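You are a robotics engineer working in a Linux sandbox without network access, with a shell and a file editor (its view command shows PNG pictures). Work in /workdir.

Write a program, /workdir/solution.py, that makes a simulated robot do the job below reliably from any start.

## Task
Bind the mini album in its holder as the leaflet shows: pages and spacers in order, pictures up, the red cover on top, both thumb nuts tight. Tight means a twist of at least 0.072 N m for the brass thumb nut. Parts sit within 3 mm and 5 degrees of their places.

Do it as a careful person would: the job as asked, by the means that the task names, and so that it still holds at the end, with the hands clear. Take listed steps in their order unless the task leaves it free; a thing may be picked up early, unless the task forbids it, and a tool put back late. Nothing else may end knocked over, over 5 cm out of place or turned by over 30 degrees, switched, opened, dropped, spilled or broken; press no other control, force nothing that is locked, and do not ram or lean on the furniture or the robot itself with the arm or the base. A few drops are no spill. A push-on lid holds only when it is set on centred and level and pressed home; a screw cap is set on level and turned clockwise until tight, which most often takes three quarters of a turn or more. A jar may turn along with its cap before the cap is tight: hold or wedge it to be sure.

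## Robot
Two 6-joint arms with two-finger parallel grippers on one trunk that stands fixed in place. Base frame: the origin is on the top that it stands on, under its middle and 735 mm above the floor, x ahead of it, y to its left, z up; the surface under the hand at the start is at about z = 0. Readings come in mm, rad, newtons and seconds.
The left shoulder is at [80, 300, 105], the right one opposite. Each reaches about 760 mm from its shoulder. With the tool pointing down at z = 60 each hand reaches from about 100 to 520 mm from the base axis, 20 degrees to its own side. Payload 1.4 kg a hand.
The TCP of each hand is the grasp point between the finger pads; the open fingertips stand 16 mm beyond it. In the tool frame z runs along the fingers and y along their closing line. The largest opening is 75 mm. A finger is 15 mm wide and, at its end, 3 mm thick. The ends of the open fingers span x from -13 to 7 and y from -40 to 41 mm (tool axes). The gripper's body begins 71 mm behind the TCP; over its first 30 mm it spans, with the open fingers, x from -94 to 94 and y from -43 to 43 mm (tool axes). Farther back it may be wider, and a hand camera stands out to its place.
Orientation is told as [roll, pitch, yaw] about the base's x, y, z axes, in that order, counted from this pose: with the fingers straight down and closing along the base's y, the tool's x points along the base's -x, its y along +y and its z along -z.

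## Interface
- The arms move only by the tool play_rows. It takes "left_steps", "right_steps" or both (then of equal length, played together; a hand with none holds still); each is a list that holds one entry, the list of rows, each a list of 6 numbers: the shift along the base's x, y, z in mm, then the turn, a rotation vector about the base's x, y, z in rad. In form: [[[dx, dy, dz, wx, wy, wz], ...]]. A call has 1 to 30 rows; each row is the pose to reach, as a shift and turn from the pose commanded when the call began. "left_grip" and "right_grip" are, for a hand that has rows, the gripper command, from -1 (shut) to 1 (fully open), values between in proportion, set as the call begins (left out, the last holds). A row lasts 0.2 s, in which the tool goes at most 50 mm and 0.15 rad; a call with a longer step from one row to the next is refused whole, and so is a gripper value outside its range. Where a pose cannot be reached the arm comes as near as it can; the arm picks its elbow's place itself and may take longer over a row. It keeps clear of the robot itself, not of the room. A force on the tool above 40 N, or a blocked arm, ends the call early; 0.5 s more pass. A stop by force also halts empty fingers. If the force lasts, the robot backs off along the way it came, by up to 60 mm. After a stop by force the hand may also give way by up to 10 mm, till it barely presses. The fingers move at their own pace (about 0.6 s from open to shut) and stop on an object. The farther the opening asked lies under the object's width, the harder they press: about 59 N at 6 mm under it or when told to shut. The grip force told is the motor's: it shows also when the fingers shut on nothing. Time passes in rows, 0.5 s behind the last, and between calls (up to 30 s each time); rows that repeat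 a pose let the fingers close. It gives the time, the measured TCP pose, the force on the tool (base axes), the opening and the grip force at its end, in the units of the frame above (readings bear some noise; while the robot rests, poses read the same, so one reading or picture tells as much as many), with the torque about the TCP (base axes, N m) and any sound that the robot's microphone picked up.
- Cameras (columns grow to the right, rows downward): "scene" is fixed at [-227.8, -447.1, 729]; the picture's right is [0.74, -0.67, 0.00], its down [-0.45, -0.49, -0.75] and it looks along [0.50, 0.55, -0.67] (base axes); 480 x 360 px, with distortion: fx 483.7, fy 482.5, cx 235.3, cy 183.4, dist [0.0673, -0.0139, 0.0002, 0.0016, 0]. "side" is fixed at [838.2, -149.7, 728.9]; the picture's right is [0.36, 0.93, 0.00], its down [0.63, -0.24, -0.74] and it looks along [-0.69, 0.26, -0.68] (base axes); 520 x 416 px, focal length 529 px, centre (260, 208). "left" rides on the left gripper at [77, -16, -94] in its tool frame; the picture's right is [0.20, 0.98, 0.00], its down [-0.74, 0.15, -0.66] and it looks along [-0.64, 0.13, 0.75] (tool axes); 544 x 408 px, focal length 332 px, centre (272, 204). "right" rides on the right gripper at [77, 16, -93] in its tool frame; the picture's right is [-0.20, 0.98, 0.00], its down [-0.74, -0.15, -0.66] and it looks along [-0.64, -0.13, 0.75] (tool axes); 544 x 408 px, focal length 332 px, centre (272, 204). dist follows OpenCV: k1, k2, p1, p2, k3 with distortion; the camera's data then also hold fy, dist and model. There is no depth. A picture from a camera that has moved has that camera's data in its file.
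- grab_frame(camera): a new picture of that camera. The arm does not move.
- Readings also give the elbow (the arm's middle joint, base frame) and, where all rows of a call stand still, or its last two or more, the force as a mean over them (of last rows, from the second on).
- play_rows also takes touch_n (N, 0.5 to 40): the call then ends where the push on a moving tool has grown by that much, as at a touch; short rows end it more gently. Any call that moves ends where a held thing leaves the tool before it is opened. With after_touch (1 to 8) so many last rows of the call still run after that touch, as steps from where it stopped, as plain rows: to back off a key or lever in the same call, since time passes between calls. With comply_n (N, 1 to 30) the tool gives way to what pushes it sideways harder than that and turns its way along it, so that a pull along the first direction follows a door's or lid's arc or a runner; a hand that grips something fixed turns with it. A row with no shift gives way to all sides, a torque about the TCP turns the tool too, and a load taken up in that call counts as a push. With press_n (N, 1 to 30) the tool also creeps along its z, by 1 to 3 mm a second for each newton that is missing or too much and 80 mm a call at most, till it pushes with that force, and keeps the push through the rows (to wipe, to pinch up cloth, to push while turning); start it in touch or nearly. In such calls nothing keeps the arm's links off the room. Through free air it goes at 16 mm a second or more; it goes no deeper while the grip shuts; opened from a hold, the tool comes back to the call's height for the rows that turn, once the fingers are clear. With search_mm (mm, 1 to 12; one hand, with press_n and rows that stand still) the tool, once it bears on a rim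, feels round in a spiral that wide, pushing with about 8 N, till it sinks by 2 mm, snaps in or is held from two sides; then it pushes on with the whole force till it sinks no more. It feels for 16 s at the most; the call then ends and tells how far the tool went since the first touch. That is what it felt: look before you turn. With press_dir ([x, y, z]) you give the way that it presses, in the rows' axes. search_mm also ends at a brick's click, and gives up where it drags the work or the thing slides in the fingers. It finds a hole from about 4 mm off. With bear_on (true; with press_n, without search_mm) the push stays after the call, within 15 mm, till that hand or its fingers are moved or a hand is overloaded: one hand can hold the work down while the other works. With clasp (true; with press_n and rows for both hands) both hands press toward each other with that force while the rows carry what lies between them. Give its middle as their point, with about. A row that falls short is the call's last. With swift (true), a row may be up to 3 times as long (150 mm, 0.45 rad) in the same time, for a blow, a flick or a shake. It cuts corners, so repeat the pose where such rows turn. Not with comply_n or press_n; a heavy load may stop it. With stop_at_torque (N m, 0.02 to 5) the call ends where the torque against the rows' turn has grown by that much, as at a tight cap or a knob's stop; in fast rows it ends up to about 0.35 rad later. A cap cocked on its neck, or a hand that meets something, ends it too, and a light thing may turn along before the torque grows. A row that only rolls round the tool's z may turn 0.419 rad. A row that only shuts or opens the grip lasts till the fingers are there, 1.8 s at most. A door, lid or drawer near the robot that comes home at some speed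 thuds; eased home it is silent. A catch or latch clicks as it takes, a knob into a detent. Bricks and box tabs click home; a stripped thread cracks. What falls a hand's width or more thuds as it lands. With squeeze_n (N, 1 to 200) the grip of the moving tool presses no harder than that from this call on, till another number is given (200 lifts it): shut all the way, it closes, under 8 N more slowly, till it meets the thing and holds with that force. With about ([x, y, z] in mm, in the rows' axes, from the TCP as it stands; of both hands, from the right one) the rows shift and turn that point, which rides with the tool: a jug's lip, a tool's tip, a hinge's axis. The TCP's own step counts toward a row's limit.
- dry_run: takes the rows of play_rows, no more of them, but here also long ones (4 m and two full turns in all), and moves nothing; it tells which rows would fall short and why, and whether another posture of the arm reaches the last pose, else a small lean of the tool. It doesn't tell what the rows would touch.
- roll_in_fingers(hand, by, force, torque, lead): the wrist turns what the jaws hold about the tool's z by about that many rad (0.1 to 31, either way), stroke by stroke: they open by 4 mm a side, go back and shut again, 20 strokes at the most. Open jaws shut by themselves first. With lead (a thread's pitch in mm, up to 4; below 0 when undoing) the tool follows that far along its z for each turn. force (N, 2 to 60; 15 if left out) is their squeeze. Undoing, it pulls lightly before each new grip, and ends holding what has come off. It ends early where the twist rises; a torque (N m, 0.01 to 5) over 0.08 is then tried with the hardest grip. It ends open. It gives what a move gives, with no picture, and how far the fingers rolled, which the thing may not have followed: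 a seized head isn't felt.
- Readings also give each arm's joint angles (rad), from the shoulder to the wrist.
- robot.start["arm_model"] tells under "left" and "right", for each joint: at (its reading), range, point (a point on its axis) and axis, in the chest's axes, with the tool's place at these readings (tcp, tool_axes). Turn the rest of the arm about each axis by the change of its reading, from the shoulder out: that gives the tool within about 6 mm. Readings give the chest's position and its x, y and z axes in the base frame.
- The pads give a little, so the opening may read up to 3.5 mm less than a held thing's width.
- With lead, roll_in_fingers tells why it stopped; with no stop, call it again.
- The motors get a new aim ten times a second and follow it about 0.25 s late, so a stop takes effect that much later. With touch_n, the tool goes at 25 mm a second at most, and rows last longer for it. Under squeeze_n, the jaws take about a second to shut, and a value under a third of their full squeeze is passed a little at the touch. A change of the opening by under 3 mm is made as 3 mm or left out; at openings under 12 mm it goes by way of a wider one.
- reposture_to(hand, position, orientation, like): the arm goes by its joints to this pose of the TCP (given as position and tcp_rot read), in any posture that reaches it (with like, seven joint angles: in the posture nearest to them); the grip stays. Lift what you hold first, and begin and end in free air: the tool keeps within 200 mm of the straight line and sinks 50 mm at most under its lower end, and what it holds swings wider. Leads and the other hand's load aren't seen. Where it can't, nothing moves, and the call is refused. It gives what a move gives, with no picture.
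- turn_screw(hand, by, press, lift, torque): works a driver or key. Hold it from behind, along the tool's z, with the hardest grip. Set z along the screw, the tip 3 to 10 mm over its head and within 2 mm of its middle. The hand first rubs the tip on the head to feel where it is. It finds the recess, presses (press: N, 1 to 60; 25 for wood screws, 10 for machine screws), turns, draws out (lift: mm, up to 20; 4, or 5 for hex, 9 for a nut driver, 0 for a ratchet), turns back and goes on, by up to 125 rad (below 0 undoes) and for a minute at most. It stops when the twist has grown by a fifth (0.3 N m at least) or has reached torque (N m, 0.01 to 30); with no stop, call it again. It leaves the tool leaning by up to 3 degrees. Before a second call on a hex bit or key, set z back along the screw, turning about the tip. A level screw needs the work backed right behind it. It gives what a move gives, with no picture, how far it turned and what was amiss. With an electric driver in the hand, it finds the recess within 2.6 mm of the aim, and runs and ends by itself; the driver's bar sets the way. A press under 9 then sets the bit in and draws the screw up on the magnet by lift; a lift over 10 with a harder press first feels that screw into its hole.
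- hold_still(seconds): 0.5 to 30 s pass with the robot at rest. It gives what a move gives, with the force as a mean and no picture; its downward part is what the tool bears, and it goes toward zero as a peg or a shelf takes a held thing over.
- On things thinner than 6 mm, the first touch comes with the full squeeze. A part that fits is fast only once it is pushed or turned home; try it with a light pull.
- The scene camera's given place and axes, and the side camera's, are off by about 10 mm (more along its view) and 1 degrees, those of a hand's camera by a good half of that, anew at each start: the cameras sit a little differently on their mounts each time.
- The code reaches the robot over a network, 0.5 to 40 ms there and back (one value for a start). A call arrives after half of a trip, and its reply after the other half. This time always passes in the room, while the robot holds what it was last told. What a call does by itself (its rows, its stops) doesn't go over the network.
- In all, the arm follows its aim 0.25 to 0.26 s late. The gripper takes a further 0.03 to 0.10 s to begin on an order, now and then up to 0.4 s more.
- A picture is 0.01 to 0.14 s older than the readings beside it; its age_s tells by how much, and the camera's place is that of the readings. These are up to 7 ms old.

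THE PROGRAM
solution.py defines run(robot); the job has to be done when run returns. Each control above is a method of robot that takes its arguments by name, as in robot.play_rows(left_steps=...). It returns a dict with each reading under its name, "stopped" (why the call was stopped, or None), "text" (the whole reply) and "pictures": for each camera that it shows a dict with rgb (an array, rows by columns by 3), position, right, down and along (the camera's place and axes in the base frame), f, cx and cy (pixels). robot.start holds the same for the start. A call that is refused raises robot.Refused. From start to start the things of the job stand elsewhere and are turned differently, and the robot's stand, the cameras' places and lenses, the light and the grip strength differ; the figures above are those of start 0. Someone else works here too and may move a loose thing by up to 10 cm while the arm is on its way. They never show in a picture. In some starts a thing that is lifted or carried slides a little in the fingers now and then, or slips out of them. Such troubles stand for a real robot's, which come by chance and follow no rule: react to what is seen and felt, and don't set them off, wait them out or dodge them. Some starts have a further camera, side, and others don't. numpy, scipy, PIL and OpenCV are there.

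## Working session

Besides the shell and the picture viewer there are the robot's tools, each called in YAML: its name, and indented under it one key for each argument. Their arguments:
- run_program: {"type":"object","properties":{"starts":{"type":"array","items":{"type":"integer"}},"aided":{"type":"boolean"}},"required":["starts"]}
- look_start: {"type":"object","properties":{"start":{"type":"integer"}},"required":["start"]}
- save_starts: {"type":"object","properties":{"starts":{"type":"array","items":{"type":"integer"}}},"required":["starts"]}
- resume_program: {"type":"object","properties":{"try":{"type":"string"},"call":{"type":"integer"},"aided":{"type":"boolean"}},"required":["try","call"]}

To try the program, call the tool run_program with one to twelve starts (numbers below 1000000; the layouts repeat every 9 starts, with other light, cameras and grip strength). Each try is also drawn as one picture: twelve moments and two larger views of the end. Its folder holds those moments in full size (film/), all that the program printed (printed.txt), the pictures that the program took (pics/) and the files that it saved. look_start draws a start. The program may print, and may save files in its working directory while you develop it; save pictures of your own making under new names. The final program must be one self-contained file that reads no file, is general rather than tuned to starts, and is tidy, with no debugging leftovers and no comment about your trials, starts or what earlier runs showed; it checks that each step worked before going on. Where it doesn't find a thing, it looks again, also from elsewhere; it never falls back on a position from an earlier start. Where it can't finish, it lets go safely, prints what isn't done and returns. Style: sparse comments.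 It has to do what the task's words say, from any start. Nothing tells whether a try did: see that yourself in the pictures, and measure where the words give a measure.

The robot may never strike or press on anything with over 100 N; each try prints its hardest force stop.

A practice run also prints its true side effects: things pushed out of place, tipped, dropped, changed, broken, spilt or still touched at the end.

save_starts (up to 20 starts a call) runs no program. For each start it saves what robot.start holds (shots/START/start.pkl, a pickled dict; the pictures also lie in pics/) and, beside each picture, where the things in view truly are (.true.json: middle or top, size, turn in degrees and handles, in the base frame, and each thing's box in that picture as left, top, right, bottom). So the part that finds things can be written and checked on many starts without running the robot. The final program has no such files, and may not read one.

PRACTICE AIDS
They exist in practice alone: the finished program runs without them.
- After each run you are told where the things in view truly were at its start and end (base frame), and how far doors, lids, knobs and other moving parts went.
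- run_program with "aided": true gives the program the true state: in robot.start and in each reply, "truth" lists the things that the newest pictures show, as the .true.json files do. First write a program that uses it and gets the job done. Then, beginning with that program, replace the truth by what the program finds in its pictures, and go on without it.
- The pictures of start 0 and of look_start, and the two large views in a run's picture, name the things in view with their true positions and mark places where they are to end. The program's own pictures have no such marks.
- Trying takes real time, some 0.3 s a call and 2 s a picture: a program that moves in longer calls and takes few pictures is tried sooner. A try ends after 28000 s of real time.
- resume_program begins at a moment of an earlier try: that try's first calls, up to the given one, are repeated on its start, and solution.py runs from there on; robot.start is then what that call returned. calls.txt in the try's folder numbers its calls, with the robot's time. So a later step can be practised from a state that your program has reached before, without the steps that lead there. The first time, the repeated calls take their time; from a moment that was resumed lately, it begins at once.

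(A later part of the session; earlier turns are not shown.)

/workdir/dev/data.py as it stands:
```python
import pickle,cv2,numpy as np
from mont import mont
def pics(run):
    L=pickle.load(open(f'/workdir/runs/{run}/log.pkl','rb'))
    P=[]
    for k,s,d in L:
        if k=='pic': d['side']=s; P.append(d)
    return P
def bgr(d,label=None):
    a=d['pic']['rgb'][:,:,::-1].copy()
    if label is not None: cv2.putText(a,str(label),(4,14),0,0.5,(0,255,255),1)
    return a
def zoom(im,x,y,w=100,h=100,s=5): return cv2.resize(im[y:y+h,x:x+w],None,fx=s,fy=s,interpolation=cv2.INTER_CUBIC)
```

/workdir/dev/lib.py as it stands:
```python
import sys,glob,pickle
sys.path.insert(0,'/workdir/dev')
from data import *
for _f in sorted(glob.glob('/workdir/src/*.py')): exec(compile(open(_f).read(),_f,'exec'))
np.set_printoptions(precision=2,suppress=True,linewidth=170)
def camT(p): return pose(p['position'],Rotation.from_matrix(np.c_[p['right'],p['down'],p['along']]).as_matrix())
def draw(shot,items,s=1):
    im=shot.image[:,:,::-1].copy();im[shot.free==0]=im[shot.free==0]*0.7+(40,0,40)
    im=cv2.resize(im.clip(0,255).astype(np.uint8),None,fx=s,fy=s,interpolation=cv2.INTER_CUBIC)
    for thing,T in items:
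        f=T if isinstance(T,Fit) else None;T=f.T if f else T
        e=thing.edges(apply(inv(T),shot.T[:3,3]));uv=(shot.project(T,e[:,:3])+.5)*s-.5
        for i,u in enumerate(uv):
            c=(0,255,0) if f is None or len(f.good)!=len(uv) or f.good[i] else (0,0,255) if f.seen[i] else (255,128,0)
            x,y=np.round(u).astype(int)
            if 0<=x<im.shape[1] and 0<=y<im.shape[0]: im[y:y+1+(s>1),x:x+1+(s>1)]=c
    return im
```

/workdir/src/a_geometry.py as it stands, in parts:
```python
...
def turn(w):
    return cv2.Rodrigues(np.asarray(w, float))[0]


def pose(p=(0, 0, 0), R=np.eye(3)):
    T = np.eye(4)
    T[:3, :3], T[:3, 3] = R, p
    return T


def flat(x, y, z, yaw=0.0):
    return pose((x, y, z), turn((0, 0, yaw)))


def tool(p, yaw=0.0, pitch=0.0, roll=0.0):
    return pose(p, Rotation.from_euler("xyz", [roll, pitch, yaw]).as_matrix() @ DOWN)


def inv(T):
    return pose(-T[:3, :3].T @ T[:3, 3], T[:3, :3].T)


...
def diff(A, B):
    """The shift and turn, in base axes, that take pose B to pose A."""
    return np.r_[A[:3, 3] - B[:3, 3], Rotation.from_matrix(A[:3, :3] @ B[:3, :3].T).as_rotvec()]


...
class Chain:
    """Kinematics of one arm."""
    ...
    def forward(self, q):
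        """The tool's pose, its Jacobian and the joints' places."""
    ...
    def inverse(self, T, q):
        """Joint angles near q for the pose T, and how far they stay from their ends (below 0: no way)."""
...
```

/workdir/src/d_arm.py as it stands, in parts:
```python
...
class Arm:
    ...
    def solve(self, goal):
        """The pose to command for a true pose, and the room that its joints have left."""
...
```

```bash
cd /workdir && head -8 runs/009_start0/printed.txt; cat > dev/v6.py <<'E'
from lib import *
L=pickle.load(open('runs/009_start0/log.pkl','rb'));st=L[0][2]
np.set_printoptions(precision=1)
for side in('left','right'):
    ch=Chain(st,side);N=[d for n,t,d in L if n=='note' and d['side']==side][5:]
    J=ch.forward(N[0]['q'])[1];R=[];
    for d in N:
        hand=d['cam']@inv(d['mount'])
        if not R: off=diff(hand,d['told']);Rb=turn(off[3:])
        R.append(np.r_[diff(hand,N[0]['cam']@inv(d['mount'])),diff(d['told'],N[0]['told']),diff(d['aim'],N[0]['told'])])
    R=np.array(R);cam,told,aim=R[:,:6],R[:,6:12],R[:,12:]
    r=cam-told;r-=r.mean(0);print(side,'cam-told std',(r.std(0)*[1,1,1,1e3,1e3,1e3]).round(2),'diff',(np.diff(r,axis=0).std(0)*[1,1,1,1e3,1e3,1e3]/1.41).round(2))
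    print('predicted sigma',(np.sqrt(np.diag(np.linalg.inv(N[3]['info'])))*[1,1,1,1e3,1e3,1e3]).round(2))
    qc,qt,qa=(np.linalg.solve(J,v.T).T*1e3 for v in (cam,told,aim))
    for j in range(6): print(j,'backlash slope',np.round(np.polyfit(np.clip((qa-qt)[:,j]/8,-1,1),(qc-qt)[:,j],1)[0],2),'std',(qc-qt)[:,j].std().round(2))
    for i in range(5,32): print((qa-qt)[i],'moved',qt[i]-qt[i-1],'cam',qc[i]-qc[i-1])
E
python3 dev/v6.py
```

```text
left mount 0.9375 [ 79.29 -21.35 -87.44]
0.9948453608247423 [-0.92  1.35  3.71 -0.02 -0.01  0.02] [240.84  83.08  17.  ]
0.98 [-1.13 -1.79 -0.14 -5.54 -0.67  1.1 ]
0.97 [-0.96  0.68 -0.41 -6.79  0.37  0.63]
0.97 [ 0.81  0.91  0.13 -3.01 -1.1   2.11]
0.97 [ 0.03  0.39 -0.04 -1.17  1.44  1.34]
2.0/-3.1/2 0.6/0.3/-0 1.1/0.4/0 1.0/0.5/0 0.0/0.2/1 | down [-0.27  0.64 -4.05 13.04  9.84  0.17]
C8.5/0.9/-3 1.9/0.2/5 1.0/-0.0/6 0.8/-0.1/-4 0.8/-0.1/-3 0.6/-0.1/-1 1.5/-0.3/1 1.4/-0.3/0 0.6/-0.2/1 0.6/-0.1/1 1.1/0.1/1 1.1/-0.0/1 | down [-0.33  0.7  -3.87 12.17 11.3   0.91]
left cam-told std [0.4 0.2 0.3 1.3 1.4 1.1] diff [0.3 0.1 0.1 0.6 0.9 0.5]
predicted sigma [0.1 0.1 0.2 4.8 2.4 1.4]
0 backlash slope -0.02 std 1.11
1 backlash slope -0.92 std 0.93
2 backlash slope 0.19 std 1.03
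3 backlash slope -0.9 std 1.22
4 backlash slope -1.02 std 1.34
5 backlash slope -0.79 std 1.04
[-0.6 15.6 -1.1  4.8 -4.   1.3] moved [-0.6 16.6  1.8 -1.7  0.6 -0.8] cam [ 0.  16.1  0.8 -0.7  0.9  0.2]
[ -4.7  14.6 -19.8  -8.    7.1  -8.9] moved [  7.1 -11.  -15.1  51.9   1.1 -25. ] cam [  7.8 -11.1 -16.   54.1  -2.1 -25.1]
[ -4.7  12.8 -18.2  -6.4  14.9  -5. ] moved [ -6.3  16.5 -21.5 -10.6   0.8 -13.8] cam [ -5.5  17.5 -21.6  -9.4   0.3 -13.5]
[-3.7  6.7 -8.3  5.1  9.6 10.6] moved [ 1.4 -0.1 -1.3  3.2 15.7  0.5] cam [ 0.9  0.3 -1.7  1.8 15.9 -0.7]
[-2.   3.6 -4.8  8.  -7.3  7.1] moved [ 0.3 -0.6  1.1 -0.6 -3.3  9.7] cam [-0.3 -0.6  0.2 -0.1 -0.7  9.5]
[ -0.9   1.8  -2.3   9.9 -11.   -9.5] moved [-0.3  0.1 -0.3  0.4 -0.4 -1.6] cam [-0.4 -0.1  0.3 -0.4 -0.1 -0.8]
[ -0.1   1.1  -1.1  11.4 -11.6 -10. ] moved [-0.5 -0.3 -0.2  0.7 -3.6 -3. ] cam [-0.5 -0.  -0.1  0.1 -3.4 -2.9]
[ -1.   -0.1  -0.5   4.9 -11.6  -9.3] moved [ 0.7  0.6 -0.2  8.7 -1.6 -1.8] cam [ 0.6  0.2 -0.5  8.7 -0.8 -1.8]
[ 0.1  0.4  0.2 -9.9 -5.8  6.9] moved [-0.1 -0.5  0.2 -2.4  0.5  1.8] cam [-0.   0.2 -0.1 -0.1  0.2  0.7]
[  1.3   1.1   0.4 -11.8  -3.2   5. ] moved [-1.2 -0.8  0.1 -3.9  0.5 -1.4] cam [-0.5 -0.4  0.6 -4.1 -0.6 -0.7]
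[  1.6   0.8   0.3 -14.1  -1.5   3. ] moved [-0.9 -0.2  0.1 -0.2 -0.  -0.3] cam [-0.2 -0.2  0.4 -0.6 -0.1  0. ]
[-1.3  0.5 -0.1 -9.4 -2.2  0.4] moved [ 2.2 -0.1  0.5 -7.1  1.6  1.2] cam [ 1.3  0.4  0.1 -6.8  1.6  0.8]
[-2.   0.1 -0.1  7.9 -0.8  7. ] moved [ 1.3  0.  -0.2  2.2 -0.4  1. ] cam [ 0.4  0.2 -0.6  0.8  0.1  0.3]
[ 1.5 16.7 -1.4  6.8  0.9  4.6] moved [-2.3 16.8  1.  -0.8 -1.6 -1.3] cam [-1.3 16.   0.2  0.3 -1.  -0.6]
[ -4.6  13.9  -4.9  -8.9 -11.9  -4.3] moved [ -5.5 -40.6  10.8  -8.2 -10.5  15.9] cam [ -3.8 -41.5  13.8  -9.3 -10.4  18. ]
[ -8.4  13.7 -14.2 -10.  -16.5 -12. ] moved [-2.3 15.1 -0.  -8.7 -8.1  0.6] cam [-1.9 15.5 -0.8 -7.4 -7.1  0.8]
[ -4.5 -15.   -6.2  -9.9  -6.6  -9.8] moved [ 0.5 -2.2 -0.9 -6.9 -1.3 -3.9] cam [-0.8 -0.9  0.3 -8.  -3.  -4.6]
[ -0.2 -19.9  -3.4  -4.    8.4   9.3] moved [-1.9  0.6  0.  -0.6  1.3 -0.2] cam [-0.6  0.4  0.7 -1.4  0.5  0.1]
[ -2.8 -22.4  -0.3   4.7   4.3   8.7] moved [ 2.8 -3.1 -1.6  2.6 -0.   2. ] cam [ 1.1 -2.7 -2.   2.1  0.5  0.8]
[ -2.9 -11.3  -0.7   2.8   8.2   9.8] moved [ 1.5  0.2  0.5 -0.4  1.2  0.6] cam [ 0.9  0.1  0.4 -0.8  1.6  0.9]
[-1.5 -5.3 -1.6  7.6 10.3  7.5] moved [ 0.1 -0.3  1.2 -0.7  0.1  4.3] cam [ 0.2 -0.5  0.9 -1.   0.7  5. ]
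[-0.4 -2.4 -1.1  8.6 12.2 -8. ] moved [-0.4 -0.3  0.3 -0.  -0.1 -1.9] cam [-0.4 -0.4  0.4 -0.3 -0.4 -0.8]
[ -1.5  -1.6   0.1   5.1   9.3 -10.2] moved [ 1.3  0.4 -0.7  4.5  4.4 -0.2] cam [ 0.7  0.4 -1.1  5.2  4.5 -0.1]
[ 1.8 -0.7 -0.1 -6.8 -5.8 -9.1] moved [-2.6 -0.2  0.3 -1.8 -3.1 -2.6] cam [-1.9  0.1  0.   0.  -2.3 -3.1]
[  0.2  -0.2   0.2 -10.   -9.5  -4.4] moved [ 0.7 -0.2 -0.2  0.5 -0.1 -0.1] cam [ 0.6  0.  -0.3  0.5  0.5 -0. ]
[ -1.4  -0.2   0.2 -12.4 -11.5  -3.4] moved [ 1.5  0.  -0.  -0.4 -0.2  1.3] cam [ 0.8  0.2 -0.3  0.3  0.8  0.8]
[ 0.  19.2 -1.9 -0.6 -6.3 -1.3] moved [ -2.7  14.4   2.3 -13.2  -2.1  -0.6] cam [ -1.   13.5   2.1 -13.3  -2.5  -0.3]
right cam-told std [0.5 0.3 0.3 1.3 2.  1.8] diff [0.4 0.2 0.2 0.7 1.3 0.7]
predicted sigma [0.2 0.1 0.3 5.6 3.3 1.8]
0 backlash slope -2.3 std 1.22
1 backlash slope -0.42 std 1.42
2 backlash slope -0.6 std 2.36
3 backlash slope -1.33 std 2.37
4 backlash slope -0.43 std 1.74
5 backlash slope -0.64 std 1.17
[ -0.7 -14.3   0.5  -0.3   9.9  -0.6] moved [-0.4  0.1 -2.  -6.3  0.9 -0.1] cam [-0.6  0.   0.  -7.8 -1.1 -0.4]
[-2.8 -6.8 -1.4 11.4  4.7 -0.8] moved [ 2.4 -0.3  1.7  0.4  0.3  0.5] cam [ 1.7 -0.4  0.5  0.1  2.8  0.2]
[ 0.2 -3.  -1.9 10.8  9.6  8. ] moved [-1.6 -0.3  1.2  6.1 -0.3  0.3] cam [-1.3 -0.3  1.   4.8 -0.7 -0.4]
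[  0.  -14.2   0.9   0.6   5.1   3.7] moved [ 0.1 -0.  -2.4  5.1 -0.3  0.3] cam [-0.5  0.4 -2.3  6.2 -1.6  0.9]
[-1.3 -8.1  1.1 -8.2  2.2 -7.2] moved [ 1.3  1.  -0.6 -1.5  0.3 -0.9] cam [ 0.8  0.6 -0.4  0.2  1.6 -0.1]
[ 1.8 -3.1 -1.  -7.8  8.2 -2.6] moved [-2.4 -1.   1.6 -4.3  0.  -1.1] cam [-1.2 -0.9  2.5 -5.4 -1.1 -1. ]
[ -1.4 -13.8   0.   -4.5   3.8  -2.8] moved [ 2.3 -0.2 -1.   0.9  0.3  1.5] cam [ 1.2  0.2 -1.9  1.8  0.8  0.9]
[-0.9 21.7 -1.9 -1.5  3.  -0.9] moved [ 0.2  1.6  3.  -1.5 -1.2 -0.4] cam [ 0.6  0.9  1.6 -1.4  2.6 -0.7]
[ -8.   19.1 -15.6 -14.3   7.1 -10.3] moved [  4.7 -70.8  93.5 -50.    4.7   9.3] cam [  7.2 -71.7  97.1 -52.5   2.    8.4]
[ -6.3  23.3 -17.5   0.4   9.8 -12.4] moved [-12.1  13.9 -11.5 -29.5   6.9  -9. ] cam [-11.1  13.8  -9.9 -30.6   5.7  -9.2]
[ -3.6  27.4 -22.9  21.6   9.6  -9.5] moved [ 0.5  1.3  0.7  0.7  2.5 -4.9] cam [ 0.2  1.2 -0.7  0.9  3.5 -5.4]
[ -3.   24.5 -21.4  15.9   4.6   9.2] moved [ 1.1  7.  -5.6 20.8 -0.3  1.3] cam [ 0.2  7.4 -8.3 22.8  0.4  0.6]
[-2.6 11.2 -7.8 -5.7  2.5  3.4] moved [ 1.1  1.  -3.2 -3.4 -0.2  8.6] cam [ 0.2  0.6 -1.7 -2.   0.1  9.5]
[ -0.6   6.1  -4.3  -3.1   2.3 -12.2] moved [-0.6 -0.4  0.3  0.4 -0.9 -1.4] cam [-0.8 -0.8  1.6 -1.4 -1.2 -0.8]
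[ -0.    4.2  -3.   -1.5  -6.7 -10.8] moved [-0.2 -1.1  0.9 -0.1 -1.4 -7.9] cam [-0.7 -0.3  0.1  0.1 -1.8 -8.2]
[-0.8 22.8 -3.1  0.7 -3.6 -5.5] moved [ 0.7  0.6  2.3 -1.7  0.2 -0. ] cam [ 0.8  0.3  1.1 -1.   2.2 -0.3]
[ -6.2  26.  -29.5   1.7   0.9 -13.4] moved [  7.7 -12.4  14.8   5.6   0.6  -7.9] cam [  9.1 -11.8  13.9   6.6  -2.1  -8.3]
[ -8.9  23.3 -22.7   2.5   6.9 -13.4] moved [ -5.8  28.6 -36.4   0.6   2.2 -14. ] cam [ -5.1  29.4 -36.8   1.    0.4 -14.1]
[-5.8 12.2 -9.  10.5  9.1  4.6] moved [ 1.2 -0.4 -2.4  2.6  6.5  5.3] cam [ 0.6 -0.2 -2.8  1.   6.8  3.3]
[-2.8 13.7 -4.5 15.  10.9  2.4] moved [-0.2  0.3  0.5  3.8  1.4 -0.3] cam [-0.3  0.3 -0.3  4.4  2.2 -0.2]
[-3.7  6.3 -0.4  9.6  5.4  0.1] moved [ 2.2  0.5 -1.5 10.  -0.2  0.9] cam [ 1.   1.1 -3.1 11.4  1.   1.1]
[-1.2 14.4 -0.7 -2.1  9.   1.1] moved [-0.7 -0.1  0.4 -7.3  0.5 -0.9] cam [-0.8 -0.2  1.7 -6.3 -0.5 -0.2]
[ 0.4 25.3 -0.4 -0.1  5.3  0.8] moved [-1.1  0.5  0.9 -1.4 -1.1 -0.5] cam [-0.4  0.4  0.7 -1.2 -0.3  0.1]
[ -5.7  26.3 -24.5  -0.3  -7.9  -8.3] moved [  8.5  10.6 -34.1  43.   -3.9  -0.7] cam [  9.3  11.1 -36.5  45.   -3.8  -0.3]
[-10.4  29.7 -23.5   0.9 -16.1 -13.2] moved [ -2.6  23.4 -25.9  -1.1  -0.4  -3.4] cam [ -2.6  23.8 -26.2  -1.9  -0.3  -3.5]
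[-5.6 23.1 -2.6  6.5  6.3 -7.3] moved [ 0.2  9.8 -8.9  0.4  2.3  0.5] cam [ 0.4  9.4 -7.4 -1.3  1.4  0.1]
[ -8.7 -16.7  12.4   5.9 -14.1 -10.5] moved [-1.4 -1.2  4.6  3.9 -2.8 -1. ] cam [-1.9 -1.   5.3  3.4 -4.5 -0.2]
```

```bash
cd /workdir
cat > dev/v7.py <<'E'
from lib import *
import json
st=pickle.load(open('shots/0/start.pkl','rb'))
for side in('right','left'):
  ch=Chain(st,side)
  for hx in(242,292):
    for nm,y,g,flip in(('page',85,26,0),('page',85,0,0),('page',85,-26,0),('spacer',106,0,0),('spacer',106,44,0),('spacer',106,0,1),('spacer',106,44,1)):
        o=[]
        for pitch in(-.3,-.15,0,.15,.3,.45):
          r=[]
          for roll in (0,.1,.2):
            G=flat(0,y-106,0,flip*math.pi)@pose((-g,0,-5.5))@tool((0,0,0),0,pitch)@pose((0,0,-16))
            T=pose((hx,106,57+3+6),turn((roll*(1 if side=='right' else -1),0,0)))@G
            q0=ch.zero.copy();q0[0]=1;q0[5]=1-flip*3*(1)
            q,room=ch.inverse(T,q0);r.append('%3.0f'%(room*57.3) if room>-1 else ' --')
          o.append('/'.join(r))
        print(side,hx,nm,g,flip,' | '.join(o))
for s in range(9):
  o=[]
  for k in (s,s+9):
    T={}
    for f in glob.glob(f'shots/{k}/pics/*.true.json'):
        j=json.load(open(f))
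        for t in (j if isinstance(j,list) else j['things']): T[t['name']]=t['centre'][:2]+[t['yaw']]
    o.append((T.get('album back cover'),T.get('blue album page')))
  print(s,o)
E
python3 dev/v7.py
```

```text
right 242 page 26 0  21/ 30/ 39 |  16/ 25/ 34 |  11/ 20/ 29 |   5/ 14/ 23 |  -2/  7/ 16 | -11/ -1/  8
right 242 page 0 0  21/ 30/ 39 |  15/ 24/ 33 |   9/ 18/ 27 |   1/ 11/ 20 |  -8/  3/ 12 |  --/ -8/  2
right 242 page -26 0  20/ 29/ 38 |  13/ 23/ 32 |   5/ 16/ 25 |  -4/  7/ 16 |  --/ -4/  7 |  --/ --/ -6
right 242 spacer 0 0  17/ 27/ 36 |  11/ 21/ 30 |   4/ 15/ 24 |  -5/  7/ 17 |  --/ -3/  8 |  --/ --/ -4
right 242 spacer 44 0  18/ 27/ 36 |  14/ 23/ 32 |   9/ 18/ 27 |   3/ 13/ 22 |  -4/  6/ 15 | -13/ -1/  7
right 242 spacer 0 1  -3/  0/ -1 |   5/  5/  4 |   9/  9/  8 |  13/ 12/ 12 |  15/ 15/ 15 |  18/ 18/ 18
right 242 spacer 44 1 -13/ -5/ -6 |  -0/ -1/ -2 |   4/  3/  2 |   7/  6/  6 |   9/  9/  9 |  12/ 11/ 11
right 292 page 26 0  20/ 29/ 38 |  13/ 23/ 32 |   6/ 16/ 25 |  -4/  7/ 17 |  --/ -3/  7 |  --/ --/ -5
right 292 page 0 0  19/ 29/ 38 |  11/ 21/ 30 |   1/ 12/ 22 |  --/  2/ 12 |  --/ --/  0 |  --/ --/ --
right 292 page -26 0  18/ 27/ 36 |   8/ 18/ 28 |  -8/  8/ 18 |  --/-11/  7 |  --/ --/ -- |  --/ --/ --
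right 292 spacer 0 0  15/ 25/ 34 |   6/ 17/ 27 |  --/  7/ 18 |  --/ -9/  7 |  --/ --/ -- |  --/ --/ --
right 292 spacer 44 0  17/ 27/ 36 |  11/ 21/ 30 |   3/ 14/ 23 |  -7/  6/ 16 |  --/ -5/  6 |  --/ --/ -6
right 292 spacer 0 1 -15/ -6/ -7 |  -1/ -1/ -2 |   3/  2/  2 |   6/  5/  5 |   9/  8/  8 |  11/ 11/ 10
right 292 spacer 44 1  --/ --/-12 | -14/ -6/ -7 |  -2/ -3/ -4 |   1/  0/ -0 |   3/  3/  2 |   5/  5/  4
left 242 page 26 0  32/ 37/ 41 |  28/ 32/ 37 |  23/ 27/ 31 |  18/ 22/ 26 |  13/ 16/ 19 |   7/ 10/ 13
left 242 page 0 0  34/ 38/ 43 |  28/ 33/ 37 |  23/ 27/ 31 |  17/ 21/ 24 |  11/ 14/ 17 |   4/  7/ 10
left 242 page -26 0  35/ 39/ 43 |  28/ 33/ 37 |  22/ 26/ 30 |  15/ 19/ 22 |   8/ 11/ 15 |   1/  4/  6
left 242 spacer 0 0  34/ 39/ 43 |  29/ 33/ 37 |  23/ 27/ 31 |  17/ 21/ 25 |  11/ 15/ 18 |   5/  8/ 10
left 242 spacer 44 0  31/ 36/ 40 |  28/ 32/ 36 |  24/ 28/ 32 |  19/ 23/ 27 |  14/ 18/ 21 |   9/ 12/ 15
left 242 spacer 0 1 -18/-22/-26 | -13/-16/-19 |  -7/-10/-12 |  -2/ -4/ -6 |   3/  2/  0 |   8/  7/  6
left 242 spacer 44 1 -24/-28/-32 | -20/-23/-26 | -15/-18/-20 | -11/-13/-15 |  -7/ -9/-10 |  -3/ -5/ -5
left 292 page 26 0  35/ 39/ 43 |  28/ 33/ 37 |  22/ 26/ 30 |  15/ 19/ 23 |   8/ 12/ 15 |   1/  4/  7
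left 292 page 0 0  35/ 40/ 44 |  28/ 32/ 37 |  21/ 25/ 29 |  13/ 17/ 21 |   5/  9/ 12 |  -3/  0/  3
left 292 page -26 0  35/ 40/ 44 |  27/ 32/ 36 |  19/ 23/ 27 |  11/ 14/ 18 |   2/  5/  8 |  -8/ -4/ -2
left 292 spacer 0 0  36/ 41/ 45 |  29/ 33/ 37 |  22/ 26/ 30 |  14/ 18/ 21 |   6/ 10/ 13 |  -2/  1/  4
left 292 spacer 44 0  35/ 39/ 43 |  29/ 33/ 38 |  23/ 27/ 31 |  17/ 21/ 24 |  11/ 14/ 17 |   4/  7/ 10
left 292 spacer 0 1 -25/-28/-32 | -20/-23/-27 | -16/-19/-21 | -12/-14/-16 |  -8/-10/-11 |  -5/ -6/ -7
left 292 spacer 44 1 -29/-33/-37 | -26/-29/-32 | -22/-25/-27 | -19/-21/-23 | -16/-18/-19 | -14/-15/-15
0 [(None, [227.0, -127.0, -79.0]), (None, [227.0, -127.0, -79.0])]
1 [(None, [219.0, -160.0, -85.0]), (None, [219.0, -160.0, -85.0])]
2 [(None, [164.0, -120.0, -92.0]), (None, [164.0, -120.0, -92.0])]
3 [(None, [194.0, -112.0, -116.0]), (None, [194.0, -112.0, -116.0])]
4 [(None, [160.0, -124.0, -88.0]), (None, [160.0, -124.0, -88.0])]
5 [(None, [170.0, -140.0, -83.0]), (None, [170.0, -140.0, -83.0])]
6 [(None, [218.0, -129.0, -78.0]), (None, [218.0, -129.0, -78.0])]
7 [(None, [181.0, -117.0, -80.0]), (None, [181.0, -117.0, -80.0])]
8 [(None, [199.0, -140.0, -76.0]), (None, [199.0, -140.0, -76.0])]
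```

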